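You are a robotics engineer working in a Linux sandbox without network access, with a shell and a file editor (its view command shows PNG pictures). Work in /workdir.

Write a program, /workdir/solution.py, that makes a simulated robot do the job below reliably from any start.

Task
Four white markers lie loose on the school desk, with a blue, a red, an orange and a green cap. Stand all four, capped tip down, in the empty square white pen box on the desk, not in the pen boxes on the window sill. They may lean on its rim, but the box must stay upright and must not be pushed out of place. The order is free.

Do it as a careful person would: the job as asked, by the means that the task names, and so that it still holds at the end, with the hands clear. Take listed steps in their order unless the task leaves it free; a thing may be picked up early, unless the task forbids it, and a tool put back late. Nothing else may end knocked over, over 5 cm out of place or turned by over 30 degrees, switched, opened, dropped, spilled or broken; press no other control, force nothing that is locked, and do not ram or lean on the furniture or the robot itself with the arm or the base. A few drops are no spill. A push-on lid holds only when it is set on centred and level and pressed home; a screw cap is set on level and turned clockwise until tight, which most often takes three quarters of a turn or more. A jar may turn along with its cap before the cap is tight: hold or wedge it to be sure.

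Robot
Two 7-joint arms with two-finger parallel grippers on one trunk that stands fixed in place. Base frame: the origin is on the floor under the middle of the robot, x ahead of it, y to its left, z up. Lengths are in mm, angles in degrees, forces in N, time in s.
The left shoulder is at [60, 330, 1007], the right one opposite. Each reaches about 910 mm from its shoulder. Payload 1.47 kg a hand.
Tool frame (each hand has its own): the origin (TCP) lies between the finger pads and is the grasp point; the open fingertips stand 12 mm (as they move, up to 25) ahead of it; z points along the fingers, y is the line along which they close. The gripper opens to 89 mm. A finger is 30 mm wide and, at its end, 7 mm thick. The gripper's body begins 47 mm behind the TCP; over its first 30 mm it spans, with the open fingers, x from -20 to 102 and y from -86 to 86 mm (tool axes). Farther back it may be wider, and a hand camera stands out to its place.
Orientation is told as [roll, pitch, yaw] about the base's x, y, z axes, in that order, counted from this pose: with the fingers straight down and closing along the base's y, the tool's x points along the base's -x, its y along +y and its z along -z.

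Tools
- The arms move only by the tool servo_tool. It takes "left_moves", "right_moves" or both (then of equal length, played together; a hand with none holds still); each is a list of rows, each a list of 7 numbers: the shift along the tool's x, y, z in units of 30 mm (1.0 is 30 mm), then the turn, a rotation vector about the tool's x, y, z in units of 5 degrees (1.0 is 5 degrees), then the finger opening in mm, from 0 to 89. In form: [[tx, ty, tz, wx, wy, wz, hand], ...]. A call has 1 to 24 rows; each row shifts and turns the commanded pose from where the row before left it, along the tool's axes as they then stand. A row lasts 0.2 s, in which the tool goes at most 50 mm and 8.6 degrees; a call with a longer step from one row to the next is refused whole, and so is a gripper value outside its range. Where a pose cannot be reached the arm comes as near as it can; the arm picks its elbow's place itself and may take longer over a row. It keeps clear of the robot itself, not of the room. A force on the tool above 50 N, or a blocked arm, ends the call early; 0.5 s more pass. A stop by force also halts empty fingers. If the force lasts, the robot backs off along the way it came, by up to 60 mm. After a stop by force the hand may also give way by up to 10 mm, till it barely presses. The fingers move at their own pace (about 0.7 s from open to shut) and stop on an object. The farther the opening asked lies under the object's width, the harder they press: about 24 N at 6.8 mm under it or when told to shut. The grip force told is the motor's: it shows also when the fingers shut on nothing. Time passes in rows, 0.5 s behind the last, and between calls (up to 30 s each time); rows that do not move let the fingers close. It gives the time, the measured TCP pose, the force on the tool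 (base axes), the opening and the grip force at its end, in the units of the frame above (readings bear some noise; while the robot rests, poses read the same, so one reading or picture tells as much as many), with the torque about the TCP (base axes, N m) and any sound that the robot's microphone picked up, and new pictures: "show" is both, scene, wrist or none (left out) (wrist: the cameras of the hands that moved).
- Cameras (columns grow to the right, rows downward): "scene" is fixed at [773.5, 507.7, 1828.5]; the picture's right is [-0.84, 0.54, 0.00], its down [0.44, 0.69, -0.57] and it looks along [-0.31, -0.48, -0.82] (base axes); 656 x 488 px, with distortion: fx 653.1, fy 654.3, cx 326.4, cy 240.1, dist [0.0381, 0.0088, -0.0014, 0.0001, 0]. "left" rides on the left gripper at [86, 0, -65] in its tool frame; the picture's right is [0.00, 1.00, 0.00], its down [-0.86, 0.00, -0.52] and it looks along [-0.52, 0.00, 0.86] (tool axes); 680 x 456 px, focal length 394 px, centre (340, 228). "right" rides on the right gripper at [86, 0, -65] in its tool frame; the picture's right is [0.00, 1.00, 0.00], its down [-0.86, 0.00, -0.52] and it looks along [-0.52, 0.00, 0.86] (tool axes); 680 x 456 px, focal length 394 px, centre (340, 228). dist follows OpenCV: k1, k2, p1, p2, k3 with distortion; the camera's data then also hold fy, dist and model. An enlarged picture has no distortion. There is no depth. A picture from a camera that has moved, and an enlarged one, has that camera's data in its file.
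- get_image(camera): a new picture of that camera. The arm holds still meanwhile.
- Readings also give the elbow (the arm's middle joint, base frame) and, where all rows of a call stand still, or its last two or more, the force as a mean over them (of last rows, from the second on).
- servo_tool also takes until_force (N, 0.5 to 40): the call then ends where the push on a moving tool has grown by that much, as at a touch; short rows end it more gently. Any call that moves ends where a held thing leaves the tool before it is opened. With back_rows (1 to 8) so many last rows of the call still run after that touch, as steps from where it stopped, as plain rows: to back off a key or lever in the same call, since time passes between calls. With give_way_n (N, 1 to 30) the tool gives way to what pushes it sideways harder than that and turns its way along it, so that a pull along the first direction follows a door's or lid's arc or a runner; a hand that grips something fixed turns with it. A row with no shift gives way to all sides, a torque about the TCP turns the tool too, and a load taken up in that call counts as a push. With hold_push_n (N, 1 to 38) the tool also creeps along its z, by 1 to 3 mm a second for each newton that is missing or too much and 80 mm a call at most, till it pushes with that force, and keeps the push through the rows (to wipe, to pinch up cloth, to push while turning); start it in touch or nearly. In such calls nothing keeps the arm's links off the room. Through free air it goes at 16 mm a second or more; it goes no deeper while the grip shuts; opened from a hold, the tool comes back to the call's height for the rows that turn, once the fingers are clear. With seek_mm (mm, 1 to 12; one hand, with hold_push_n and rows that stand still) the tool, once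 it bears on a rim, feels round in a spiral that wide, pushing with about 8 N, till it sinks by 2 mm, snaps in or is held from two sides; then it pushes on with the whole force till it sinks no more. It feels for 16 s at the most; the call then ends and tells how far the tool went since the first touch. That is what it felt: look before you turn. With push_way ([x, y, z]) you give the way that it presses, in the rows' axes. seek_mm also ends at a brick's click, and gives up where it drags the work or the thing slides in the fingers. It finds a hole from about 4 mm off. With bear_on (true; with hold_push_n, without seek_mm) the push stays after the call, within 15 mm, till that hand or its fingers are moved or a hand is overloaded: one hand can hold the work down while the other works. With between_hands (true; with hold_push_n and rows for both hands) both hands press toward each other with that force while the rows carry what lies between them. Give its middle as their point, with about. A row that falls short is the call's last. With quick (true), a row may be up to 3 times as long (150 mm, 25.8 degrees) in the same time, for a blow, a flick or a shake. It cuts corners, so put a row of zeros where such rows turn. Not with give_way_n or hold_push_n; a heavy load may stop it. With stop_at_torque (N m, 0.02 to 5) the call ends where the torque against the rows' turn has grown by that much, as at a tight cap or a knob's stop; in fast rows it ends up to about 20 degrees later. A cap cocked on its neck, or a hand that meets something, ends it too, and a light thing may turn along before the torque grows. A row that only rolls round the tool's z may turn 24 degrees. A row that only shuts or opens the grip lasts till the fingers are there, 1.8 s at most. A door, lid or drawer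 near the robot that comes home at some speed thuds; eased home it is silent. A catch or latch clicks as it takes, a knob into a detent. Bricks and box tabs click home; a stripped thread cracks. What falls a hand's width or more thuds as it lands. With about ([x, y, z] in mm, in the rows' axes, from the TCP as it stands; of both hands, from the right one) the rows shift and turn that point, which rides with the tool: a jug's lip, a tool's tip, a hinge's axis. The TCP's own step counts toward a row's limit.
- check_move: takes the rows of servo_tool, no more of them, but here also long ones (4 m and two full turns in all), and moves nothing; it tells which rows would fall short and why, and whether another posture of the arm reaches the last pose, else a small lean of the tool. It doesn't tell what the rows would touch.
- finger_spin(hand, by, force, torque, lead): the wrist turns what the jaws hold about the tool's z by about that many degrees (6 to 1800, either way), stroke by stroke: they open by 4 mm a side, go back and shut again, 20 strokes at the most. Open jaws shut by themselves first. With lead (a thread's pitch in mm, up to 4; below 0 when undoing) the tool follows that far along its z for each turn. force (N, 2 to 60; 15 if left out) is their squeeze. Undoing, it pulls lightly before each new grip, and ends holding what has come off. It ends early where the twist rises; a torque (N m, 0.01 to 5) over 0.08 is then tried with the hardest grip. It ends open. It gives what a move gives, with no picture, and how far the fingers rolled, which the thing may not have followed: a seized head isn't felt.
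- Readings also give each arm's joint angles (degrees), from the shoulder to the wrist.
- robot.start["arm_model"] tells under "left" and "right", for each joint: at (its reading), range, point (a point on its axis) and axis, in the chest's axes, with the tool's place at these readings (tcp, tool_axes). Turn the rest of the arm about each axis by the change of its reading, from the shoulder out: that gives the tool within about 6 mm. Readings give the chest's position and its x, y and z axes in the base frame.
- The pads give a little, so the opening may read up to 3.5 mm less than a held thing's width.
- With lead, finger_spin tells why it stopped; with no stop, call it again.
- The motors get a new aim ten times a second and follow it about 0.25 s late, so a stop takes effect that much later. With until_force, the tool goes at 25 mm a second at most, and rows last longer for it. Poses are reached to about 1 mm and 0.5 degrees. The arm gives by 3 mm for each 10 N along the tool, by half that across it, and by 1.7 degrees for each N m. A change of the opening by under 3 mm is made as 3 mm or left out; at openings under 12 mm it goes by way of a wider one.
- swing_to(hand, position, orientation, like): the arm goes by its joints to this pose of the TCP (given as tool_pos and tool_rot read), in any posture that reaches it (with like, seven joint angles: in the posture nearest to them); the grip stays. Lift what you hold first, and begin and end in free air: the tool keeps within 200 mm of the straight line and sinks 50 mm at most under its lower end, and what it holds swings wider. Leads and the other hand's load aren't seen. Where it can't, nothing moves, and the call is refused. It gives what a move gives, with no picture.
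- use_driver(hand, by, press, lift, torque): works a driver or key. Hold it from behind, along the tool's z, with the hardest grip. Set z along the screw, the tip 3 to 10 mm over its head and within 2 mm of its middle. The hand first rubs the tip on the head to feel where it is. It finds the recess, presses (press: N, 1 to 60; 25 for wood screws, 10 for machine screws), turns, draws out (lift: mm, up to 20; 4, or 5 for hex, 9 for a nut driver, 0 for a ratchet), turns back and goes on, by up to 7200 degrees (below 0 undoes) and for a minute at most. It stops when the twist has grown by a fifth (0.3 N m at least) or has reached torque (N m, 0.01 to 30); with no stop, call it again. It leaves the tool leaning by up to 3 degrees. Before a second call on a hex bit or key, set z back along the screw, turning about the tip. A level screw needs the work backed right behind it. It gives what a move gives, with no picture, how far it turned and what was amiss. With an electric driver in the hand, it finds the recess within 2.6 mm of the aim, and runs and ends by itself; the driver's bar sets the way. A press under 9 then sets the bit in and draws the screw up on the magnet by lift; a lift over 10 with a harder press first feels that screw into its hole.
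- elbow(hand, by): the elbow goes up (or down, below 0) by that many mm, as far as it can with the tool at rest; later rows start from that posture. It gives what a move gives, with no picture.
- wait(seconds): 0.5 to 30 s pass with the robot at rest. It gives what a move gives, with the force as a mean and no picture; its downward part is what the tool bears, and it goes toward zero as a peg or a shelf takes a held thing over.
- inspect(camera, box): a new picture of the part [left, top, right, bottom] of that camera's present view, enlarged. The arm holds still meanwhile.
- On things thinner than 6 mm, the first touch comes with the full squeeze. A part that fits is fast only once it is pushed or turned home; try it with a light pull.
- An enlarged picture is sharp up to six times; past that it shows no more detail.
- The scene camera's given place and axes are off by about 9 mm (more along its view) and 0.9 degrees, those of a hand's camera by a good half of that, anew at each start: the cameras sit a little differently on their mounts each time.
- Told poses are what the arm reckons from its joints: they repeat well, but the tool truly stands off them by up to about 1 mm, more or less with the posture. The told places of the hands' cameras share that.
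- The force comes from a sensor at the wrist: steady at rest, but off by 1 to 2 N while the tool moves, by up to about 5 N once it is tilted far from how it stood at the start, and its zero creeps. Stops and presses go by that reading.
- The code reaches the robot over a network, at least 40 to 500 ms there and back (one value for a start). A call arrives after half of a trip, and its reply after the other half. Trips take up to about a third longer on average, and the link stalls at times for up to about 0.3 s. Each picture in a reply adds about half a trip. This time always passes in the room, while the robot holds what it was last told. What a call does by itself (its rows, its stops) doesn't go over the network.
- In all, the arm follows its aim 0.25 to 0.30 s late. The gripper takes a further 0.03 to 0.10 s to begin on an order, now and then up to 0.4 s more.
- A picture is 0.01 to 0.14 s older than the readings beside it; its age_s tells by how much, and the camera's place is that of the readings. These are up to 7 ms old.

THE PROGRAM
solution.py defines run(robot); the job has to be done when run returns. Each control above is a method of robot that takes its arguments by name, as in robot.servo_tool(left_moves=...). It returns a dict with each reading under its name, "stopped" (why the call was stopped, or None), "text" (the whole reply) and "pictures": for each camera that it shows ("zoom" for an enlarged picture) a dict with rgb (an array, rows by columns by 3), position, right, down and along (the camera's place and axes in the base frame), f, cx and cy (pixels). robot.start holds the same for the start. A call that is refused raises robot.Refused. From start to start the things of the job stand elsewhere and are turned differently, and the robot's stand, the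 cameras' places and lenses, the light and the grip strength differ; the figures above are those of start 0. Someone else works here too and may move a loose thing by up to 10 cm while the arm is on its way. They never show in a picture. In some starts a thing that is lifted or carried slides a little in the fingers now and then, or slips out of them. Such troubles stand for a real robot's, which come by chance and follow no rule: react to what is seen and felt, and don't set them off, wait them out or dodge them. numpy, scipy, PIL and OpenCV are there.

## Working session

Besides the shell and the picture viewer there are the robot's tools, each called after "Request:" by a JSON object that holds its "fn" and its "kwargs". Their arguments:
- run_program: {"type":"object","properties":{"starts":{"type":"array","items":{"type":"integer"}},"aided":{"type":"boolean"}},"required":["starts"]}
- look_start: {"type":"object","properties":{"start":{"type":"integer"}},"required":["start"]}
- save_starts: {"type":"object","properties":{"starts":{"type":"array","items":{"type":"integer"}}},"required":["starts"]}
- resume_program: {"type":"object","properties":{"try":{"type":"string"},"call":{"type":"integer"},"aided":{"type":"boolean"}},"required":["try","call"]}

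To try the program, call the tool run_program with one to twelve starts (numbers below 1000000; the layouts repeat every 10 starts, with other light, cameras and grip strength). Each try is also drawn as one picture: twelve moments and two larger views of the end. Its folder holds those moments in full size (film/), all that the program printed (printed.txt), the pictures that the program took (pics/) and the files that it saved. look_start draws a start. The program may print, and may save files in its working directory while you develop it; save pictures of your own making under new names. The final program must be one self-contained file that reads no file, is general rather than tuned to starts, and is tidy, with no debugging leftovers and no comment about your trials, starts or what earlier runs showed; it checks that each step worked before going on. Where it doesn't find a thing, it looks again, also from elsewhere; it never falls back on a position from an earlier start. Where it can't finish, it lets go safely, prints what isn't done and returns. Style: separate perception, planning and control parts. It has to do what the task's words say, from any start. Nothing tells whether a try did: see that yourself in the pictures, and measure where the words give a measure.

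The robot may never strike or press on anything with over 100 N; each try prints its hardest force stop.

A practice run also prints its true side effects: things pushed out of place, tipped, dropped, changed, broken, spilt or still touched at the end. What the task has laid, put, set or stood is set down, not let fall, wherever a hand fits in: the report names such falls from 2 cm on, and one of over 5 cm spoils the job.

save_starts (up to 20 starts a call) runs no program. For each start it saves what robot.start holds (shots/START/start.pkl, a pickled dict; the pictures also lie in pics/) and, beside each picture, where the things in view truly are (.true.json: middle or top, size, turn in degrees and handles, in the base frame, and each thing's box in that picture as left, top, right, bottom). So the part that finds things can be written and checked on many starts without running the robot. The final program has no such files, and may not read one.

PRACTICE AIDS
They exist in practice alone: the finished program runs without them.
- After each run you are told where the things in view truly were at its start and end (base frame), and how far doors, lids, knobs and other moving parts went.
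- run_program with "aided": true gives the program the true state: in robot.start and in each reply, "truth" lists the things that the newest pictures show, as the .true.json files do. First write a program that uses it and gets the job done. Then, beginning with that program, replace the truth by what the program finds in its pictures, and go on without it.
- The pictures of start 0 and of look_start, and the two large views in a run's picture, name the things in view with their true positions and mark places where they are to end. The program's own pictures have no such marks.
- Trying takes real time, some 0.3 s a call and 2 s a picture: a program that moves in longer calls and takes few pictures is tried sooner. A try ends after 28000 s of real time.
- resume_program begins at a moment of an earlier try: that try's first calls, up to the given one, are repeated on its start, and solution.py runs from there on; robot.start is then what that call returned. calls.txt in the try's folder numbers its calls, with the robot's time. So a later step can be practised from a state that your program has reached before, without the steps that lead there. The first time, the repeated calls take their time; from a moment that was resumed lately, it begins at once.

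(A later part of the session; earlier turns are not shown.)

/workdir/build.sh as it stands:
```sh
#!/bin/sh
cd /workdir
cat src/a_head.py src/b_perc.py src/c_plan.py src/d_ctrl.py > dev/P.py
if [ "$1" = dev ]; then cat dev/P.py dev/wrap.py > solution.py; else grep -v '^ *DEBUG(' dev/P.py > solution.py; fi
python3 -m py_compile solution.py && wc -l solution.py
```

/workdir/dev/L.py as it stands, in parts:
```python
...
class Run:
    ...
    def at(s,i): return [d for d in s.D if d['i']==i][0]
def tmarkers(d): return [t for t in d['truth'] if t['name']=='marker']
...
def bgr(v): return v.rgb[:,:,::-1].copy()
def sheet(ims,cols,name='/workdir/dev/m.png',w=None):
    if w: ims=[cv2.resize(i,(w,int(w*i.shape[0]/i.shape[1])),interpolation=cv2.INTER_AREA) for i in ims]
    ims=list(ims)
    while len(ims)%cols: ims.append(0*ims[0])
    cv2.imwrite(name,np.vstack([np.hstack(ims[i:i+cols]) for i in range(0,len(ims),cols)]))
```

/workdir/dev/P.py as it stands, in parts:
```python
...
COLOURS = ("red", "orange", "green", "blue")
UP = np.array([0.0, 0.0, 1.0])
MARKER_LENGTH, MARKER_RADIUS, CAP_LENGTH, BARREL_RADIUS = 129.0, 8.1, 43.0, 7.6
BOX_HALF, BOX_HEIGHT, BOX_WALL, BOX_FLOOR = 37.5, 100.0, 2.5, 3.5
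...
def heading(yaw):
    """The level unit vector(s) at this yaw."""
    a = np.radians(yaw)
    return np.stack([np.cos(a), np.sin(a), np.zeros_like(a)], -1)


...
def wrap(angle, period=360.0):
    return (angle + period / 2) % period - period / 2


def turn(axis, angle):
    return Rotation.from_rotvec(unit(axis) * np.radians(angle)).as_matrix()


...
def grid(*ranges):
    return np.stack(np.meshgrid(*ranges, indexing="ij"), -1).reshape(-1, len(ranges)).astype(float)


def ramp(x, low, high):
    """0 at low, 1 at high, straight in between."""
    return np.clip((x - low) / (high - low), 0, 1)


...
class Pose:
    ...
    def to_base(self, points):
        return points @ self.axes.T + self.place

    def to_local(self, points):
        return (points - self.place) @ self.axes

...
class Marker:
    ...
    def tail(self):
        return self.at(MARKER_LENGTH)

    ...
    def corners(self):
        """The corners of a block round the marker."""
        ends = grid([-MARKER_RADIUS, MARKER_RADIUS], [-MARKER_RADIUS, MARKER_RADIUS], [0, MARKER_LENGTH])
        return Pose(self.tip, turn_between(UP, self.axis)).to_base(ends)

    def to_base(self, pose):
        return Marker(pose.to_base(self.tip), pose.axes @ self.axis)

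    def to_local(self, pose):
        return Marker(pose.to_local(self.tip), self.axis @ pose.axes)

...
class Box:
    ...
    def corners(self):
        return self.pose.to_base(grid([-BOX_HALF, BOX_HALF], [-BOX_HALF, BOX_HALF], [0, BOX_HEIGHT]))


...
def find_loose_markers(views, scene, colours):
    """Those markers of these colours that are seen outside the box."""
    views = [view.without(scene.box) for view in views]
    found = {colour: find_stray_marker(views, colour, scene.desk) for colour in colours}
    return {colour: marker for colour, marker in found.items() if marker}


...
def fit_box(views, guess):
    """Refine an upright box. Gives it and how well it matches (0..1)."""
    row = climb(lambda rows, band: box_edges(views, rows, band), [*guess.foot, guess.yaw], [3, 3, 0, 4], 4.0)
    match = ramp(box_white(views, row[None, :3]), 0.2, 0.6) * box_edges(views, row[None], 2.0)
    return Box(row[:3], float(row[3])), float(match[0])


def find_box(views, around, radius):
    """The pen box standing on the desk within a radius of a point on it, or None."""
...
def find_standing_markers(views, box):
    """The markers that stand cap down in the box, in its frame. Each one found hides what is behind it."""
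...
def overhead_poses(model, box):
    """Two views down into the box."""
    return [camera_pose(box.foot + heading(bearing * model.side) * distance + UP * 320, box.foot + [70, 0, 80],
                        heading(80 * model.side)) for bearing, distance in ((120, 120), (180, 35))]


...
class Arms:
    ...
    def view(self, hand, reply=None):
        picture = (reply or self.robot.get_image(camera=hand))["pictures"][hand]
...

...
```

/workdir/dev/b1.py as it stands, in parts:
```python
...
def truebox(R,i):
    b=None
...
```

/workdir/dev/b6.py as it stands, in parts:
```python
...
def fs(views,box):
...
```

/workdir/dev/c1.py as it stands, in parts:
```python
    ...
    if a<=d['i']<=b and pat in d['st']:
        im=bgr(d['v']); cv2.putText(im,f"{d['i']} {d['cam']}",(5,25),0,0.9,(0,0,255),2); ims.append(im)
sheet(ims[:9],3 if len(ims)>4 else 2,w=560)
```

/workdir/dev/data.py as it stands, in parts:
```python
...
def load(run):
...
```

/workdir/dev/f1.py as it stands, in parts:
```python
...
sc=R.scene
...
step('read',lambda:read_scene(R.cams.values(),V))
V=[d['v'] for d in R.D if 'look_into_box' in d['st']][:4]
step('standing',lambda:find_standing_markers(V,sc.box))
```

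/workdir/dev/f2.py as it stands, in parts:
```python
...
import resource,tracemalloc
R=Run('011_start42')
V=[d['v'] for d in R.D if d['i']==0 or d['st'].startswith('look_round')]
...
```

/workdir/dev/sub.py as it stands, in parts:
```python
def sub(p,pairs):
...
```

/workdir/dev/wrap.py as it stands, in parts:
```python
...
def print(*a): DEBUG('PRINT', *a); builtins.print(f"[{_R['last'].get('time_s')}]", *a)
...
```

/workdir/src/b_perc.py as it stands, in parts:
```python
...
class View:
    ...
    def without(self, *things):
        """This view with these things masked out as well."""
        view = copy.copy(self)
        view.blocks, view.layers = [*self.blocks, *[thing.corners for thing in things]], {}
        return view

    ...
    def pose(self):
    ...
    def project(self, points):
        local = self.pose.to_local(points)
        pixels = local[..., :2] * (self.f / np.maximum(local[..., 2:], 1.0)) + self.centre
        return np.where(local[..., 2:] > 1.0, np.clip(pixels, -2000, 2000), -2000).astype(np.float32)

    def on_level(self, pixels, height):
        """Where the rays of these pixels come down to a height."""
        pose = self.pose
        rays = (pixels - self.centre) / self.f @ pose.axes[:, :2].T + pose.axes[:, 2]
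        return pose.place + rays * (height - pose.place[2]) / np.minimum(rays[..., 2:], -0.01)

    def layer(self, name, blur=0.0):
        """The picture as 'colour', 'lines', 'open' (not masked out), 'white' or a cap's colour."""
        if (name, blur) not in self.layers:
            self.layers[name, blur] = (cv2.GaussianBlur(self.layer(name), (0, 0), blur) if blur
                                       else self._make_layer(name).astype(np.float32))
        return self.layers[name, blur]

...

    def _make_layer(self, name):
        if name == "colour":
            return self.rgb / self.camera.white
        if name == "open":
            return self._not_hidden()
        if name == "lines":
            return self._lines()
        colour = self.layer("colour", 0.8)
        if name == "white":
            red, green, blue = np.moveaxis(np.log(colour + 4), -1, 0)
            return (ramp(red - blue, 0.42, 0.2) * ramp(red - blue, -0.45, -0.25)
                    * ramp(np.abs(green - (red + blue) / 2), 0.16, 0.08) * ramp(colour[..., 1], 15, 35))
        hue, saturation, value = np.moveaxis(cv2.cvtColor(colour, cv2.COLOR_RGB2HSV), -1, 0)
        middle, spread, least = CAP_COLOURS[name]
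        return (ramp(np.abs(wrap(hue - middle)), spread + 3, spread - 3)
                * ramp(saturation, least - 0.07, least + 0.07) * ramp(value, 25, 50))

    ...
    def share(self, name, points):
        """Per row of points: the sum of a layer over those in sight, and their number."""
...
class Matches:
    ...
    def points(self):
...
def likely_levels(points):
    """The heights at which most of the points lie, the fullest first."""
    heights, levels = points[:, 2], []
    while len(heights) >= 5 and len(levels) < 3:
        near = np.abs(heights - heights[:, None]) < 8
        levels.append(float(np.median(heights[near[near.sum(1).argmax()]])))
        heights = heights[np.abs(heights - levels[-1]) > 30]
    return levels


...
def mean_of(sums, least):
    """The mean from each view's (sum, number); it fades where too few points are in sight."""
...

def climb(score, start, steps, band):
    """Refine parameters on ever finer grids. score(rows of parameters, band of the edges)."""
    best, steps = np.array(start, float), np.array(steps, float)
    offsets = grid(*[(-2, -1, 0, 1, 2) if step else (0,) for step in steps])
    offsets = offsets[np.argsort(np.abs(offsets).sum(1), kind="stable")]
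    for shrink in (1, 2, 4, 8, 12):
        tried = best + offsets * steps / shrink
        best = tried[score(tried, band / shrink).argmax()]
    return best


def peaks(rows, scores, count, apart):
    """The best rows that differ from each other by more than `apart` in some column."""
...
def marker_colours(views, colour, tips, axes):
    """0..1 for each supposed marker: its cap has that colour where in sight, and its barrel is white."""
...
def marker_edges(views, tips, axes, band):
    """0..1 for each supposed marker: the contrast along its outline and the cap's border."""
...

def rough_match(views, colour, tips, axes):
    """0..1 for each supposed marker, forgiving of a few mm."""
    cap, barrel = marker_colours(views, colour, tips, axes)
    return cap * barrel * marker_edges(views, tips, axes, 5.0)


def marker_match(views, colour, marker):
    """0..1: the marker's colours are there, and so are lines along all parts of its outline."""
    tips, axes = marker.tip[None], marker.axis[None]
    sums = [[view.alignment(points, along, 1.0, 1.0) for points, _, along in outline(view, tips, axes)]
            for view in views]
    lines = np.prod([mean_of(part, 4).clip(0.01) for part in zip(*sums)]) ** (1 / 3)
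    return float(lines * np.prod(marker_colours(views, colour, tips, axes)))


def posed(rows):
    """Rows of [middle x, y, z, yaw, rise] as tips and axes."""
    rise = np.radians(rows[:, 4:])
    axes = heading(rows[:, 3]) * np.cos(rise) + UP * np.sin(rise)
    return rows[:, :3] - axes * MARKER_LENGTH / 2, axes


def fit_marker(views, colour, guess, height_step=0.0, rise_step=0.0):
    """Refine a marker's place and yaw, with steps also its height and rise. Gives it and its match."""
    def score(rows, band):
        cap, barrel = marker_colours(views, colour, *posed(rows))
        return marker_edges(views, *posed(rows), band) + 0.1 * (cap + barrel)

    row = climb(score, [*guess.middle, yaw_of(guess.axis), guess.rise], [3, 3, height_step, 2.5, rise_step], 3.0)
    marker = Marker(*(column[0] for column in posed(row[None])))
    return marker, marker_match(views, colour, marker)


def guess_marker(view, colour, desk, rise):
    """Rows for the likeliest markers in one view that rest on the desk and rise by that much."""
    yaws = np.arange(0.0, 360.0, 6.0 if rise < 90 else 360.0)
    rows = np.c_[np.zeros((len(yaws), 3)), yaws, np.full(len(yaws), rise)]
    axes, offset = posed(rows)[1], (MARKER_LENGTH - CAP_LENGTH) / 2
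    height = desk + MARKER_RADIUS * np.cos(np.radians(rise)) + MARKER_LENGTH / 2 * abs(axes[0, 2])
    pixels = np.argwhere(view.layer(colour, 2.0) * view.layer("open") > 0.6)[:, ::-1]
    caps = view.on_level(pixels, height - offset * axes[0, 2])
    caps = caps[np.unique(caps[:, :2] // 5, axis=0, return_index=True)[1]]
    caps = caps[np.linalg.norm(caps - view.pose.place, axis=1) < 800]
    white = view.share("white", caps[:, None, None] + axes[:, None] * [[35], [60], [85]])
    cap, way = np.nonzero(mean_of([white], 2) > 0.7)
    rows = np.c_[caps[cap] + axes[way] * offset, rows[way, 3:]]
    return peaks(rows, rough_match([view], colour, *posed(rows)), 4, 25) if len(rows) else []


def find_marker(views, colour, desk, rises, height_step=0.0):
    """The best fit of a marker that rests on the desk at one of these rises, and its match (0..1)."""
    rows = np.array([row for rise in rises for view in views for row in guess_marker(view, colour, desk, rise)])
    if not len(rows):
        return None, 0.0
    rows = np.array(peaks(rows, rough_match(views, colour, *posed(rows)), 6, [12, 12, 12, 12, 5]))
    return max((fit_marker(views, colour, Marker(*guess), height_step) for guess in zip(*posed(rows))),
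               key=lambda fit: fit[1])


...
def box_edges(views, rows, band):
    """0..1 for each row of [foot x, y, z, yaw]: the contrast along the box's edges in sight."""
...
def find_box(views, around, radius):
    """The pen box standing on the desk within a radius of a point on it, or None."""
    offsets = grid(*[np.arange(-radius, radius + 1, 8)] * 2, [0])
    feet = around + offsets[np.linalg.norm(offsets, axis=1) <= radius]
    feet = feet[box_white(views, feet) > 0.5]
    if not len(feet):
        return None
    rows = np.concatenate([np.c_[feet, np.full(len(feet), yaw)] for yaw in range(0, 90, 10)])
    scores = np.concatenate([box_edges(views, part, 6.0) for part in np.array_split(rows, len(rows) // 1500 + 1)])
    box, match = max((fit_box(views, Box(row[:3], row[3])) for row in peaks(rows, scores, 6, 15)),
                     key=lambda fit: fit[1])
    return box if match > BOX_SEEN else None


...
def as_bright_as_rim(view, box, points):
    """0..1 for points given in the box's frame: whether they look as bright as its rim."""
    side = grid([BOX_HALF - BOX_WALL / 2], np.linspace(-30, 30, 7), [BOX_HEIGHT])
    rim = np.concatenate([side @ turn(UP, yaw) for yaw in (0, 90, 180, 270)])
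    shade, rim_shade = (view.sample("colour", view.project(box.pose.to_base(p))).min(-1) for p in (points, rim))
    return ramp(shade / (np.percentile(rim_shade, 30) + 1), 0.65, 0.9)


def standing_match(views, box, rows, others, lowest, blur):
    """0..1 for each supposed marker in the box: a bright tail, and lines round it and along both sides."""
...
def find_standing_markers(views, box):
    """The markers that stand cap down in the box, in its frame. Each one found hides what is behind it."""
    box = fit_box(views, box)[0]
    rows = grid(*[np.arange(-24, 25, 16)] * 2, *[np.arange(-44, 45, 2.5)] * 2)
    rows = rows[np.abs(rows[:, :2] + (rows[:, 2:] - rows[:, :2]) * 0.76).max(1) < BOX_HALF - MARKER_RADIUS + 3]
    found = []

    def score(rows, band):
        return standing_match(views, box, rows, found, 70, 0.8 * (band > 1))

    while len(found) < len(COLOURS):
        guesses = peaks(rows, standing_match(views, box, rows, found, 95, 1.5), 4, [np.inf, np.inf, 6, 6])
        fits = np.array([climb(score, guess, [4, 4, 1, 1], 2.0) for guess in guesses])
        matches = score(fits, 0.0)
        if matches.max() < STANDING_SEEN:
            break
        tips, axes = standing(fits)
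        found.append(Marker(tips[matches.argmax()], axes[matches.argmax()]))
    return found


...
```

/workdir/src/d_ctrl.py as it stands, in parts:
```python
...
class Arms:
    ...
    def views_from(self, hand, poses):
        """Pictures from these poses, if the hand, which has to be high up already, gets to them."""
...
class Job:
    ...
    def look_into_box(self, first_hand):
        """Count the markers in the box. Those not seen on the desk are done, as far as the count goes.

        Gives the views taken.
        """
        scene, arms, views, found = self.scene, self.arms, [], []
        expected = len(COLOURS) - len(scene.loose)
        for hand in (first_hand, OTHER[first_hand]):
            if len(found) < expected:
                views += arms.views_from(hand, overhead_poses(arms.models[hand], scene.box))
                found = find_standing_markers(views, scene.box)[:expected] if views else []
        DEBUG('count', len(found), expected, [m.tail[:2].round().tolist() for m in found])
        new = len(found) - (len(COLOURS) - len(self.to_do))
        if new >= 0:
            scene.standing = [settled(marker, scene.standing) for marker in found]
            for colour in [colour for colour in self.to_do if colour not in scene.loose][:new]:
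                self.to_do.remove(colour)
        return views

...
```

```bash
cd /workdir/dev; cat > p1.py <<'E'
from sub import sub
sub('src/b_perc.py',[
('''        view.blocks, view.layers = [*self.blocks, *[thing.corners for thing in things]], {}
''','''        view.blocks = [*self.blocks, *[thing.corners for thing in things]]
        view.layers = {key: layer for key, layer in self.layers.items() if "open" not in key}
'''),
(('''        if (name, blur) not in self.layers:
            self.layers[name, blur] = (cv2''','''    def _make_layer'''),'''        layer = self._make_layer(name).astype(np.float32)
        return cv2.GaussianBlur(layer, (0, 0), blur) if blur else layer

    def sample(self, name, pixels, blur=0.0):
        """A layer's values at these pixels."""
        if (name, blur) not in self.layers:
            self.layers[name, blur] = self.layer(name, blur)
        layer, flat = self.layers[name, blur], pixels.reshape(-1, 2)
        padded = np.concatenate([flat, np.zeros((512 - len(flat) % 512, 2), np.float32)]).reshape(-1, 512, 2)
        values = cv2.remap(layer, padded, None, cv2.INTER_LINEAR)
        return values.reshape(-1, *layer.shape[2:])[:len(flat)].reshape(*pixels.shape[:-1], *layer.shape[2:])

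'''),
(('''    heights, levels = points[:, 2], []''','''        heights = heights[np.abs'''),'''    heights, levels = np.sort(points[:, 2]), []
    while len(heights) >= 5 and len(levels) < 3:
        fullest = heights[(np.searchsorted(heights, heights + 8) - np.searchsorted(heights, heights - 8)).argmax()]
        levels.append(float(np.median(heights[np.abs(heights - fullest) < 8])))
'''),
('''def climb(score, start''','''def in_parts(function, rows, size=1000):
    """A function of many rows, worked out part by part to spare memory."""
    return np.concatenate([function(part) for part in np.array_split(rows, len(rows) // size + 1)])


def climb(score, start'''),
(('''def guess_marker(view''','''    if not len(rows):
        return None, 0.0'''),'''def guess_marker(view, colour, pixels, desk, rise):
    """Rows for the likeliest markers that rest on the desk, rise by that much and have their cap at such a pixel."""
    yaws = np.arange(0.0, 360.0, 6.0 if rise < 90 else 360.0)
    rows = np.c_[np.zeros((len(yaws), 3)), yaws, np.full(len(yaws), rise)]
    axes, offset = posed(rows)[1], (MARKER_LENGTH - CAP_LENGTH) / 2
    height = desk + MARKER_RADIUS * np.cos(np.radians(rise)) + MARKER_LENGTH / 2 * abs(axes[0, 2])
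    caps = view.on_level(pixels, height - offset * axes[0, 2])
    caps = caps[np.unique(caps[:, :2] // 5 @ [1, 1e5], return_index=True)[1]]
    caps = caps[np.linalg.norm(caps - view.pose.place, axis=1) < 800]
    barrels = axes[:, None] * [[35], [60], [85]]
    white = in_parts(lambda caps: mean_of([view.share("white", caps[:, None, None] + barrels)], 2), caps)
    cap, way = np.nonzero(white > 0.7)
    rows = np.c_[caps[cap] + axes[way] * offset, rows[way, 3:]]
    return peaks(rows, rough_match([view], colour, rows), 4, 25) if len(rows) else []


def find_marker(views, colour, desk, rises, height_step=0.0):
    """The best fit of a marker that rests on the desk at one of these rises, and its match (0..1)."""
    pixels = [np.argwhere(view.layer(colour, 2.0) * view.layer("open") > 0.6)[:, ::-1] for view in views]
    rows = np.array([row for rise in rises for view, coloured in zip(views, pixels)
                     for row in guess_marker(view, colour, coloured, desk, rise)])
'''),
('''peaks(rows, rough_match(views, colour, *posed(rows)), 6''','''peaks(rows, rough_match(views, colour, rows), 6'''),
(('''def rough_match''','''def marker_match'''),'''def posed(rows):
    """Rows of [middle x, y, z, yaw, rise] as tips and axes."""
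    rise = np.radians(rows[:, 4:])
    axes = heading(rows[:, 3]) * np.cos(rise) + UP * np.sin(rise)
    return rows[:, :3] - axes * MARKER_LENGTH / 2, axes


def rough_match(views, colour, rows):
    """0..1 for each row as `posed` takes them, forgiving of a few mm."""
    def match(tips, axes):
        cap, barrel = marker_colours(views, colour, tips, axes)
        return cap * barrel * marker_edges(views, tips, axes, 5.0)

    return in_parts(lambda rows: match(*posed(rows)), rows)


'''),
('''def posed(rows):
    """Rows of [middle x, y, z, yaw, rise] as tips and axes."""
    rise = np.radians(rows[:, 4:])
    axes = heading(rows[:, 3]) * np.cos(rise) + UP * np.sin(rise)
    return rows[:, :3] - axes * MARKER_LENGTH / 2, axes


def fit_marker''','def fit_marker'),
('''np.concatenate([box_edges(views, part, 6.0) for part in np.array_split(rows, len(rows) // 1500 + 1)])''','''in_parts(lambda rows: box_edges(views, rows, 6.0), rows)'''),
('''        guesses = peaks(rows, standing_match(views, box, rows, found, 95, 1.5), 4, [np.inf, np.inf, 6, 6])
''','''        rough = in_parts(lambda rows: standing_match(views, box, rows, found, 95, 1.5), rows)
        guesses = peaks(rows, rough, 4, [np.inf, np.inf, 6, 6])
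'''),
])
E
cat sub.py; python3 p1.py; cd ..; ./build.sh dev; cd dev; python3 f1.py
```

```text
def sub(p,pairs):
    p='/workdir/'+p; s=open(p).read()
    for a,b in pairs:
        if isinstance(a,tuple):
            i=s.index(a[0]); j=s.index(a[1],i) if a[1] else len(s); s=s[:i]+b+s[j:]
        else:
            assert s.count(a)==1,(p,a,s.count(a)); s=s.replace(a,b)
    open(p,'w').write(s)
1573 solution.py
import 89
loaded+read_scene 381
box cur 111 peak 115 rss 381 t 0.9
loose cur 111 peak 255 rss 433 t 27.6
clutter cur 111 peak 238 rss 512 t 5.3
read cur 289 peak 306 rss 512 t 14.6
standing cur 384 peak 405 rss 611 t 3.5
```

```bash
cd /workdir/dev; cat > p2.py <<'E'
from sub import sub
sub('src/b_perc.py',[
(('''        local = self.pose.to_local(points)
        pixels''','''    def on_level'''),'''        local = self.pose.to_local(points.reshape(-1, 3)).astype(np.float32)
        pixels = local[:, :2] * (self.f / np.maximum(local[:, 2:], 1.0)) + self.centre.astype(np.float32)
        pixels[local[:, 2] <= 1.0] = -2000
        return pixels.clip(-2000, 2000).reshape(*points.shape[:-1], 2)

'''),
])
E
python3 p2.py; cd ..; ./build.sh dev; cd dev; cat b8.py; cat b7.py; cat b9.py; cat > f3.py <<'E'
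from L import *
R=Run('011_start42')
ims=[]
for d in R.D:
    if 'look_into_box' in d['st'] and d['i']<200:
        v=d['v']; c=v.project((R.scene.box.foot+UP*110)[None])[0].astype(int)
        im=cv2.getRectSubPix(bgr(v),(200,200),(float(c[0]),float(c[1]))); im=cv2.resize(im,None,fx=1.7,fy=1.7,interpolation=cv2.INTER_CUBIC); cv2.putText(im,f"{d['i']} {d['cam']}",(5,20),0,.7,(0,0,255),2); ims.append(im)
sheet(ims,4)
E
python3 f3.py
```

```text
1574 solution.py
from b6 import *
C=pickle.load(open('over.pkl','rb'))
def show(sel,f=fs):
    ims=[[],[]]
    for run,i,V,b,t,T in C:
        if (run[9:],i) in sel:
            F,ms=f(V,b)
            for k,v in enumerate(V):
                c=v.project(b.foot+UP*100).astype(int); x0=np.clip(c[0]-120,0,440); y0=np.clip(c[1]-120,0,216)
                im=cv2.resize(bgr(v)[y0:y0+240,x0:x0+240],None,fx=1.5,fy=1.5,interpolation=cv2.INTER_CUBIC)
                for m,s in zip(F,ms):
                    if s>0.45*0:
                        mb=m.to_base(b.pose); p=(v.project(mb.at(np.array([70.,129.])))+.5-[x0,y0])*1.5
                        cv2.line(im,tuple(p[0].astype(int).tolist()),tuple(p[1].astype(int).tolist()),(0,200,0),1); cv2.putText(im,f'{s:.2f}'[1:],tuple(p[1].astype(int).tolist()),0,0.5,(0,0,255),1)
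                ims[k].append(im)
    sheet(ims[0]+ims[1],len(ims[0]))
if __name__=='__main__':
    print(C[0][5])
    show({('27',52),('8',146),('20',208),('27',156),('24',142)})
from b6 import *
# cache of overhead groups: views, box, truth centres
C=[]
for run in ['009_start8']+[f'009_start2{i}' for i in range(9)]:
    R=Run(run); box=R.scene.box; n=0
    for kind,ds in groups(R):
        V=[d['v'] for d in ds]
        if kind in('side','aim'): last=V[:1]
        if kind=='over' and n<5:
            n+=1; V=V[:2]
            box=find_box(last,box.foot,130) or box
            b,m=fit_box(V,box); t=truebox(R,ds[0]['i'])
            T=[x for x in tmarkers(ds[1]) if np.linalg.norm(np.array(x['centre'])[:2]-t.foot[:2])<45 and x['centre'][2]<800]
            for v in V: v.layers={}
            C.append((run,ds[0]['i'],V,b,t,T))
pickle.dump(C,open('over.pkl','wb'))
from b8 import *
tr=[];fa=[]
for run,i,V,b,t,T in C:
    T=np.array([x['centre'] for x in T]).reshape(-1,3)
    F,ms=fs(V,b)
    e=[(np.linalg.norm((T-f.to_base(b.pose).middle)[:,:2],axis=1).min() if len(T) else 99) for f in F]
    tr+=ms[:len(T)]; fa+=ms[len(T):]
    print(run[9:],i,'n',len(T),' '.join(f'{a:.2f}/{x:.0f}' for a,x in zip(ms,e)),end=' | ')
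    for v in V: v.layers={}
print();print(np.sort(tr)[:10].round(2),np.sort(fa)[-10:].round(2))
```

View /workdir/dev/m.png

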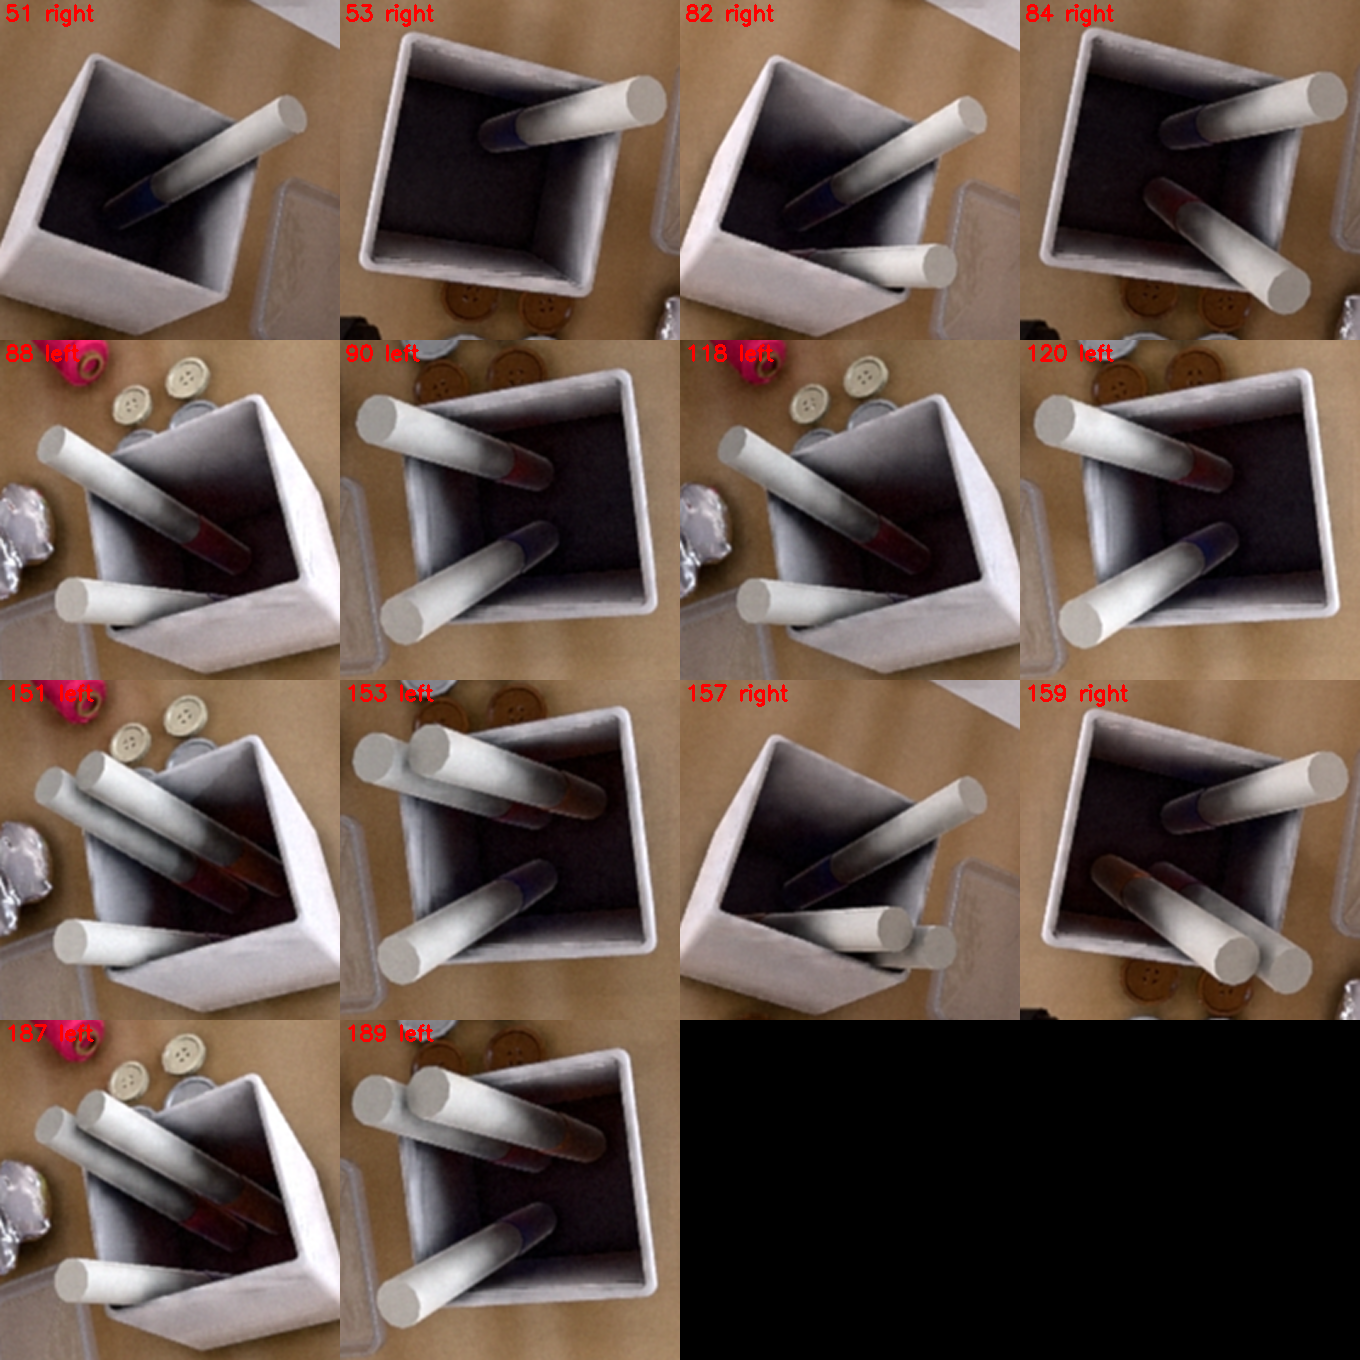

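```bash
cd /workdir/dev; cat b6.py; cat b1.py | head -30; cat > f4.py <<'E'
from L import *
R=Run('011_start42'); P.STANDING_SEEN=0.2
box=R.scene.box
ab=P.as_bright_as_rim
for ids in ([51,53],[82,84],[88,90],[82,84,88,90],[118,120],[151,153],[157,159],[187,189]):
    V=[R.at(i)['v'] for i in ids]
    b=find_box([R.at(max(d['i'] for d in R.D if 'aim' in d['st'] and d['i']<ids[0])-1)['v']],box.foot,130)
    b2,m=fit_box(V,b)
    F=P.find_standing_markers(V,b)
    print(ids,b.foot.round(1),round(b.yaw,1),b2.foot.round(1),round(b2.yaw,1),round(m,2))
    for k,f in enumerate(F):
        row=np.array([[*f.tip[:2],*f.tail[:2]]])
        s=standing_match(V,b2,row,F[:k],70,0.0)
        rad=heading(np.arange(0,360,30.))*5
        print('   ',row.round(),s.round(2),[round(float(ab(v,b2,f.tail+rad).mean()),2) for v in V])
E
python3 f4.py
```

```text
from b1 import *
import glob,os
P.STANDING_SEEN=0.2
def fs(views,box):
    rows = grid(*[np.arange(-24, 25, 16)] * 2, *[np.arange(-44, 45, 2.5)] * 2)
    rows = rows[np.abs(rows[:, :2] + (rows[:, 2:] - rows[:, :2]) * 0.76).max(1) < BOX_HALF - MARKER_RADIUS + 3]
    found=[];ms=[]
    score=lambda rows,band: standing_match(views, box, rows, found, 70, 0.8 * (band > 1))
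    while len(found)<5:
        guesses = peaks(rows, standing_match(views, box, rows, found, 95, 1.5), 4, [np.inf, np.inf, 6, 6])
        fits = np.array([climb(score, guess, [4, 4, 1, 1], 2.0) for guess in guesses]); matches=score(fits,0.)
        tips,axes=standing(fits); found.append(Marker(tips[matches.argmax()],axes[matches.argmax()])); ms.append(matches.max())
        if ms[-1]<0.3: break
    return found,ms
if __name__=='__main__':
 for run in sys.argv[1:]:
    R=Run(run); print(run); box=R.scene.box; n=0
    for kind,ds in groups(R):
        V=[d['v'] for d in ds]
        if kind in('side','aim'): last=V[:1]
        if kind=='over' and n<5:
            n+=1
            V=V[:2]
            box=find_box(last,box.foot,130) or box
            b,m=fit_box(V,box); t=truebox(R,ds[0]['i'])
            T=np.array([x['centre'] for x in tmarkers(ds[1]) if np.linalg.norm(np.array(x['centre'])[:2]-t.foot[:2])<45 and x['centre'][2]<800]).reshape(-1,3)
            F,ms=fs(V,b)
            e=[(np.linalg.norm((T-f.to_base(b.pose).middle)[:,:2],axis=1).min() if len(T) else 99) for f in F]
            print('  ',ds[0]['i'],(b.foot-t.foot)[:2].round(1),round(wrap(b.yaw-t.yaw,90),1),'n',len(T),' '.join(f'{a:.2f}/{x:.0f}' for a,x in zip(ms,e)))
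from L import *
import sys
# box fits per view group against the truth
def groups(R):
    G=[];cur=[]
    for d in R.D:
        st=d['st']
        if d['i']==0 or st.startswith('look_round') or 'close_up' in st: continue
        kind='over' if 'confirm_standing' in st else 'survey' if 'survey' in st else 'side' if st.endswith('grasp/view') else 'aim' if 'aim' in st else 'other'
        if G and G[-1][0]==kind and d['i']-G[-1][1][-1]['i']<(12 if kind in('over','survey') else 2): G[-1][1].append(d)
        else: G.append((kind,[d]))
    return G
def truebox(R,i):
    b=None
    for d in R.D:
        if d['i']<=i and tbox(d): b=tbox(d)
    return Box(np.array([*b['centre'][:2],720.]),wrap(b['yaw'],90))
if __name__=='__main__':
  for run in sys.argv[1:]:
    R=Run(run); t=truebox(R,0)
    print(run,'first',(R.scene.box.foot-t.foot).round(1),round(wrap(R.scene.box.yaw-t.yaw,90),1))
    for kind,ds in groups(R)[:14]:
        if kind=='aim': ds=ds[:1]
        t=truebox(R,ds[-1]['i']); V=[d['v'] for d in ds]
        t.foot[2]=R.scene.desk
        b=find_box(V,t.foot,130); lb,lm=fit_box(V,t)
        print('  ',ds[0]['i'],kind,len(V),'global',None if b is None else ((b.foot-t.foot)[:2].round(1),round(wrap(b.yaw-t.yaw,90),1),round(fit_box(V,b)[1],2)),'local',(lb.foot-t.foot)[:2].round(1),round(wrap(lb.yaw-t.yaw,90),1),round(lm,2))
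[51, 53] [770.9 -19.9 719.7] -1.5 [770.1 -20.6 719.7] -1.8 0.34
    [[13. 24. 34. 30.]] [0.53] [0.84, 0.87]
    [[-27.   0.  25.  25.]] [0.29] [1.0, 1.0]
[82, 84] [770.9 -19.9 719.7] -1.7 [770.4 -20.  719.7] -1.8 0.58
    [[ 9. 17. 34. 30.]] [0.69] [0.93, 0.83]
    [[ 12. -16.  34. -31.]] [0.4] [0.68, 0.56]
    [[ 11. -27.  17. -25.]] [0.21] [0.57, 0.76]
[88, 90] [770.9 -19.9 719.7] -1.7 [770.1 -21.4 719.7] -2.7 0.5
    [[ 8. 17. 33. 30.]] [0.76] [1.0, 0.95]
    [[  9. -14.  35. -31.]] [0.67] [0.8, 0.88]
    [[-6. 28. 16. 21.]] [0.24] [0.62, 0.94]
[82, 84, 88, 90] [770.9 -19.9 719.7] -1.7 [770.1 -20.9 719.7] -2.3 0.55
    [[11. 23. 33. 30.]] [0.49] [1.0, 0.92, 1.0, 1.0]
    [[ 11. -18.  34. -30.]] [0.37] [0.85, 0.63, 0.9, 0.99]
    [[-31.   6.  23.  22.]] [0.21] [1.0, 0.72, 0.78, 0.92]
[118, 120] [770.9 -19.9 719.7] -1.7 [770.1 -21.  719.7] -1.7 0.5
    [[ 7. 16. 34. 30.]] [0.8] [1.0, 1.0]
    [[  8. -14.  34. -32.]] [0.52] [0.57, 0.6]
    [[14. 29. 16. 22.]] [0.25] [0.72, 0.99]
[151, 153] [771.4 -20.9 719.7] -1.8 [770.7 -21.  719.7] -0.5 0.36
    [[ 7. 15. 35. 29.]] [0.81] [1.0, 1.0]
    [[  4. -14.  35. -33.]] [0.42] [0.57, 1.0]
    [[-21. -26.  17. -32.]] [0.27] [0.56, 0.94]
    [[20. 32. 16. 22.]] [0.25] [0.7, 0.99]
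[157, 159] [771.4 -20.9 719.7] -1.8 [770.6 -19.9 719.7] -1.8 0.35
    [[ 9. 17. 34. 30.]] [0.77] [1.0, 1.0]
    [[ 16. -15.  33. -31.]] [0.53] [0.97, 1.0]
    [[-16. -14.  15. -30.]] [0.53] [0.94, 0.96]
[187, 189] [771.4 -20.9 719.7] -1.8 [771.  -21.4 719.7] -2.3 0.35
    [[ 7. 17. 33. 30.]] [0.82] [1.0, 1.0]
    [[  8. -13.  35. -31.]] [0.59] [0.78, 0.96]
    [[-20. -25.  17. -30.]] [0.41] [0.79, 0.75]
    [[15. 33. 15. 23.]] [0.24] [0.68, 1.0]
```

```bash
cd /workdir/dev; cat > f5.py <<'E'
from L import *
from b1 import truebox
import glob,os
C=pickle.load(open('over.pkl','rb'))
for p in sorted(glob.glob('../runs/01[01]_*/log.pkl')):
    run=p.split('/')[2]
    R=Run(run); box=R.scene.box; pair=[]
    for d in R.D:
        if 'aim' in d['st'] and abs(d['v'].told.axes[2,2])<0.8 and d['last'][d['cam']+'_finger_gap']>60: last=d['v']
        if 'look_into_box' in d['st'] or 'confirm_standing' in d['st']:
            pair.append(d)
            if len(pair)==2:
                try: box=find_box([last],box.foot,130) or box
                except NameError: pass
                V=[x['v'] for x in pair]; b,m=fit_box(V,box); t=truebox(R,d['i'])
                T=[x for x in tmarkers(d) if np.linalg.norm(np.array(x['centre'])[:2]-t.foot[:2])<45 and x['centre'][2]<800]
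                for v in V: v.layers={}
                C.append((run,pair[0]['i'],V,b,t,T)); pair=[]
    del last
    print(run,len(C),flush=True)
pickle.dump(C,open('over2.pkl','wb'))
E
timeout 570 python3 f5.py | tail -3
```

```text
011_start43 112
011_start44 116
011_start46 120
```

```bash
cd /workdir/dev; cat > f6.py <<'E'
from b6 import *
import b6
C=pickle.load(open('over2.pkl','rb'))
def ratio(view, box, points):
    side = grid([BOX_HALF - BOX_WALL / 2], np.linspace(-30, 30, 7), [BOX_HEIGHT])
    rim = np.concatenate([side @ turn(UP, yaw) for yaw in (0, 90, 180, 270)])
    shade, rim_shade = (view.sample("colour", view.project(box.pose.to_base(p))).min(-1) for p in (points, rim))
    return shade / (np.percentile(rim_shade, 30) + 1)
lo,hi=map(float,sys.argv[1:3])
P.as_bright_as_rim=lambda v,b,p: ramp(ratio(v,b,p),lo,hi)
out=[]
for run,i,V,b,t,T in C:
    T=np.array([x['centre'] for x in T]).reshape(-1,3)
    F,ms=fs(V,b)
    for k,(f,s) in enumerate(zip(F,ms)):
        e=np.linalg.norm((T-f.to_base(b.pose).middle)[:,:2],axis=1).min() if len(T) else 99
        r=[ratio(v,b,f.tail+heading(np.arange(0,360,30.))*5) for v in V]
        out.append((run,i,k,len(T),s,e,np.array(r)))
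    for v in V: v.layers={}
pickle.dump(out,open(f'f6_{lo}.pkl','wb'))
tr=sorted([o for o in out if o[2]<o[3]],key=lambda o:o[4]); fa=sorted([o for o in out if o[2]>=o[3]],key=lambda o:-o[4])
print(len(tr),len(fa))
for o in tr[:10]+fa[:10]: print(o[:4],round(o[4],2),round(o[5]),o[6].mean(1).round(2),o[6].min(1).round(2))
print(np.percentile([o[6].mean(1).min() for o in tr],[0,2,5,10,50,90]).round(2))
E
(timeout 570 python3 f6.py 0.65 0.9 > /tmp/a &  timeout 570 python3 f6.py 0.5 0.75 > /tmp/b; wait); cat /tmp/a /tmp/b
```

```text
(no output)
```

```bash
cd /workdir/dev; export OMP_NUM_THREADS=1 OPENBLAS_NUM_THREADS=1; (python3 f6.py 0.65 0.9 > /tmp/a &  python3 f6.py 0.5 0.75 > /tmp/b; wait); cat /tmp/a /tmp/b
```

```text
291 125
('011_start42', 151, 2, 3) 0.34 6 [0.81 0.92] [0.73 0.78]
('011_start42', 187, 2, 3) 0.38 7 [0.85 0.86] [0.76 0.74]
('010_start24', 151, 3, 4) 0.39 9 [1.13 1.75] [0.98 1.73]
('011_start42', 82, 1, 2) 0.4 1 [0.82 0.79] [0.79 0.77]
('010_start33', 206, 3, 4) 0.44 14 [1.29 1.26] [1.18 1.06]
('010_start24', 151, 2, 4) 0.45 3 [1.07 1.73] [0.84 1.69]
('010_start24', 151, 1, 4) 0.45 7 [1.1  1.72] [0.93 1.71]
('010_start24', 151, 0, 4) 0.46 5 [1.13 1.72] [1.01 1.71]
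('009_start27', 156, 3, 4) 0.47 2 [1.07 0.99] [1.04 0.98]
('010_start36', 156, 3, 4) 0.48 5 [1.22 1.79] [1.15 1.76]
('010_start33', 206, 4, 4) 0.39 17 [1.24 1.3 ] [1.02 1.24]
('009_start8', 114, 2, 2) 0.37 8 [1.06 1.07] [0.85 0.95]
('010_start30', 116, 3, 3) 0.33 5 [1.22 1.96] [0.83 1.63]
('011_start37', 83, 2, 2) 0.31 4 [0.99 1.01] [0.75 0.86]
('010_start36', 89, 2, 2) 0.31 13 [0.89 0.88] [0.78 0.81]
('011_start46', 119, 3, 3) 0.31 19 [1.13 0.94] [1.   0.39]
('009_start27', 52, 1, 1) 0.3 28 [0.97 1.01] [0.85 0.9 ]
('009_start27', 124, 3, 3) 0.29 27 [1.11 1.09] [0.79 0.92]
('011_start42', 51, 1, 1) 0.29 26 [1.14 1.19] [0.94 1.01]
('010_start25', 115, 2, 2) 0.29 36 [0.91 1.18] [0.63 0.77]
[0.79 0.85 0.89 0.93 1.03 1.17]
291 141
('010_start24', 151, 3, 4) 0.39 9 [1.13 1.75] [0.98 1.73]
('010_start33', 206, 3, 4) 0.44 14 [1.29 1.26] [1.18 1.06]
('010_start24', 151, 2, 4) 0.45 7 [1.1  1.72] [0.93 1.71]
('010_start24', 151, 1, 4) 0.45 3 [1.06 1.73] [0.82 1.69]
('010_start24', 151, 0, 4) 0.46 5 [1.12 1.72] [0.9  1.71]
('009_start27', 156, 3, 4) 0.47 2 [1.07 0.99] [1.04 0.98]
('010_start36', 156, 3, 4) 0.48 5 [1.22 1.79] [1.15 1.76]
('010_start36', 156, 2, 4) 0.49 3 [1.2  1.82] [1.01 1.8 ]
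('009_start26', 182, 3, 4) 0.5 6 [1.01 1.06] [1.01 1.05]
('011_start37', 145, 3, 4) 0.5 1 [1.04 1.01] [1.01 1.  ]
('010_start33', 206, 4, 4) 0.43 7 [1.07 1.19] [0.71 1.08]
('010_start36', 123, 3, 3) 0.41 27 [0.89 0.84] [0.53 0.67]
('009_start8', 114, 2, 2) 0.38 8 [1.06 1.07] [0.85 0.95]
('010_start36', 89, 2, 2) 0.37 13 [0.89 0.88] [0.78 0.81]
('011_start37', 83, 2, 2) 0.37 3 [0.96 1.  ] [0.72 0.85]
('011_start42', 151, 3, 3) 0.36 8 [0.9  1.24] [0.68 0.82]
('011_start38', 115, 3, 3) 0.34 12 [0.79 0.89] [0.65 0.51]
('010_start24', 116, 3, 3) 0.34 32 [0.85 0.86] [0.55 0.54]
('010_start30', 116, 3, 3) 0.34 5 [1.22 1.96] [0.83 1.63]
('010_start25', 115, 2, 2) 0.33 37 [0.91 1.17] [0.64 0.76]
[0.79 0.85 0.89 0.93 1.03 1.17]
```

```bash
cd /workdir/dev; cat > f7.py <<'E'
from b6 import *
C=pickle.load(open('over2.pkl','rb'))
sel={('010_start24',151),('010_start33',206),('010_start36',156),('010_start36',123)}
ims=[[],[]]
for run,i,V,b,t,T in C:
    if (run,i) in sel:
        F,ms=fs(V,b); print(run,i,(b.foot-t.foot).round(1),round(wrap(b.yaw-t.yaw,90),1),fit_box(V,b)[1])
        for k,v in enumerate(V):
            c=v.project((b.foot+UP*100)[None])[0].astype(int); x0=np.clip(c[0]-120,0,440); y0=np.clip(c[1]-120,0,216)
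            im=cv2.resize(bgr(v)[y0:y0+240,x0:x0+240],None,fx=1.5,fy=1.5,interpolation=cv2.INTER_CUBIC)
            q=(v.project(b.corners[[1,3,7,5]])+.5-[x0,y0])*1.5; cv2.polylines(im,[q.astype(np.int32)],True,(255,0,0),1)
            for m,s in zip(F,ms):
                mb=m.to_base(b.pose); p=(v.project(mb.at(np.array([70.,129.])))+.5-[x0,y0])*1.5
                cv2.line(im,tuple(p[0].astype(int).tolist()),tuple(p[1].astype(int).tolist()),(0,200,0),1); cv2.putText(im,f'{s:.2f}'[1:],tuple(p[1].astype(int).tolist()),0,0.5,(0,0,255),1)
            ims[k].append(im)
sheet(ims[0]+ims[1],len(ims[0]))
E
python3 f7.py
```

```text
010_start24 151 [ 1.3 -0.1 -2.7] 2.0 0.3997728942300026
010_start33 206 [0.8 0.7 0.4] 0.3 0.399469502133103
010_start36 123 [ 1.2 -1.6 -1.3] 0.0 0.2665062708983897
010_start36 156 [-0.9  0.  -1.3] -0.7 0.39631309394340364
```

View /workdir/dev/m.png

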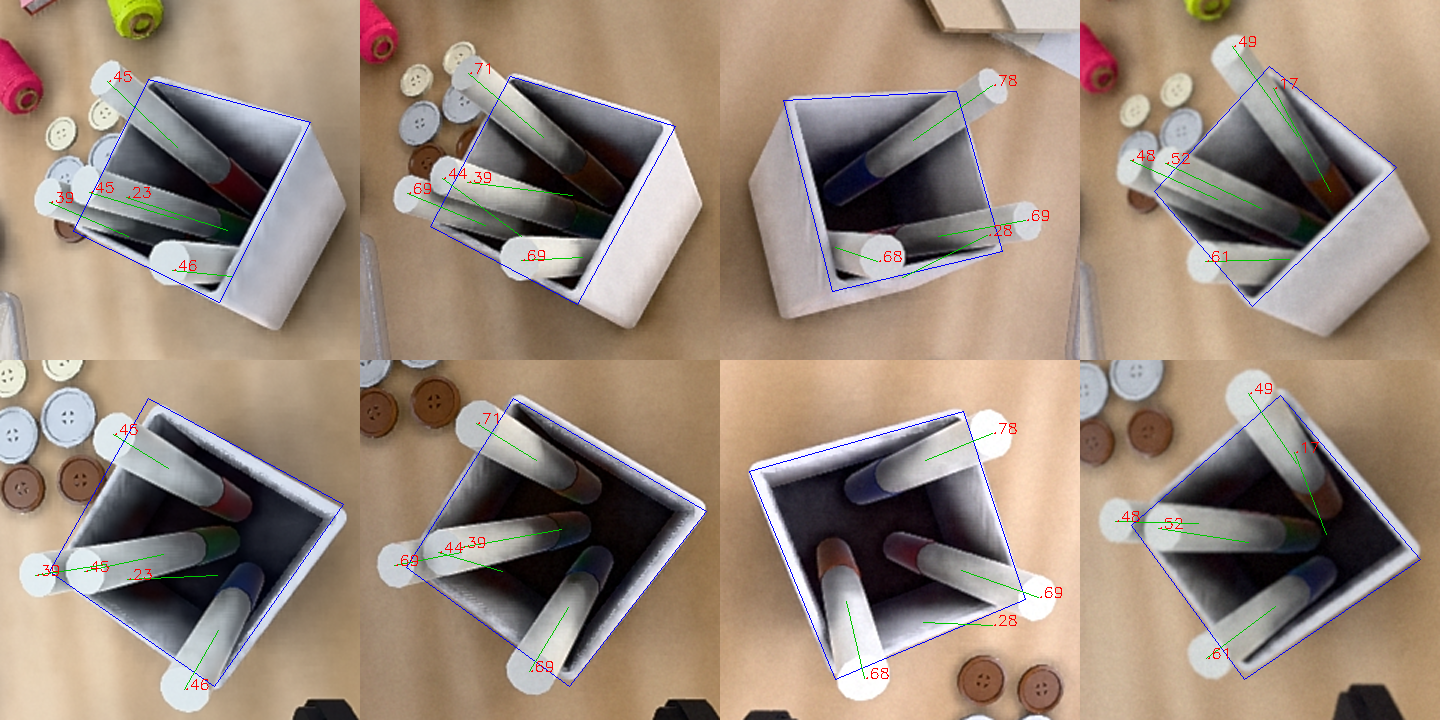

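```bash
cd /workdir/dev; cat > p3.py <<'E'
from sub import sub
sub('src/b_perc.py',[('+ 1), 0.65, 0.9)','+ 1), 0.58, 0.8)')])
sub('src/d_ctrl.py',[('''                views += arms.views_from(hand, overhead_poses(arms.models[hand], scene.box))
                found = find_standing_markers(views, scene.box)[:expected] if views else []
''','''                taken = arms.views_from(hand, overhead_poses(arms.models[hand], scene.box))
                found = max(found, find_standing_markers(taken, scene.box)[:expected] if taken else [], key=len)
                views += taken
''')])
E
python3 p3.py; cd ..; ./build.sh dev; cd dev; python3 f1.py
```

```text
1575 solution.py
import 90
loaded+read_scene 380
box cur 111 peak 115 rss 380 t 1.0
loose cur 111 peak 253 rss 443 t 37.3
clutter cur 111 peak 214 rss 486 t 8.7
read cur 289 peak 303 rss 518 t 16.0
standing cur 384 peak 405 rss 624 t 3.2
```

```bash
cd /workdir/dev; cat > f8.py <<'E'
from L import *
R=Run('011_start42')
V=[d['v'] for d in R.D if d['st'].startswith('look_again/survey')][:8]
import cProfile,pstats
t=time.time(); c=time.process_time()
cProfile.run("P.find_loose_markers(V,R.scene,COLOURS)",'/tmp/p'); print(time.time()-t,time.process_time()-c); pstats.Stats('/tmp/p').sort_stats('tottime').print_stats(12)
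E
python3 f8.py | cut -c1-150
```

```text
19.37169885635376 31.286319376999998
Sat Dec 26 07:35:23 2026    /tmp/p

         2917661 function calls (2913597 primitive calls) in 19.365 seconds

   Ordered by: internal time
   List reduced from 199 to 12 due to restriction <12>

   ncalls  tottime  percall  cumtime  percall filename:lineno(function)
    13960    3.034    0.000    5.181    0.000 /workdir/dev/P.py:269(project)
    54792    2.797    0.000    2.797    0.000 {method 'reduce' of 'numpy.ufunc' objects}
    23696    2.315    0.000    2.315    0.000 {remap}
     3481    1.745    0.001    3.056    0.001 /workdir/dev/P.py:481(outline)
    16192    1.709    0.000    1.709    0.000 /workdir/dev/P.py:85(to_local)
     3065    1.083    0.000    8.748    0.003 /workdir/dev/P.py:343(contrast)
    12260    0.547    0.000    0.548    0.000 /workdir/dev/P.py:502(<genexpr>)
      573    0.449    0.001    2.677    0.005 /workdir/dev/P.py:553(<lambda>)
     1241    0.436    0.000    2.565    0.002 /workdir/dev/P.py:466(marker_colours)
  323/211    0.310    0.001    1.034    0.005 /workdir/dev/P.py:295(_make_layer)
```

```bash
cd /workdir/dev; cat > p4.py <<'E'
from sub import sub
sub('src/b_perc.py',[
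(('''        local = self.pose.to_local(points.reshape''','''    def on_level'''),'''        local = self.pose.to_local(points).astype(np.float32)
        pixels = local[..., :2] * (self.f / np.maximum(local[..., 2:], 1.0)) + self.centre.astype(np.float32)
        pixels[local[..., 2] <= 1.0] = -2000
        return pixels.clip(-2000, 2000)

'''),
])
E
python3 p4.py; cd ..; ./build.sh dev; cd dev; python3 f8.py | head -1
```

```text
1575 solution.py
19.626342058181763 20.299199423
```

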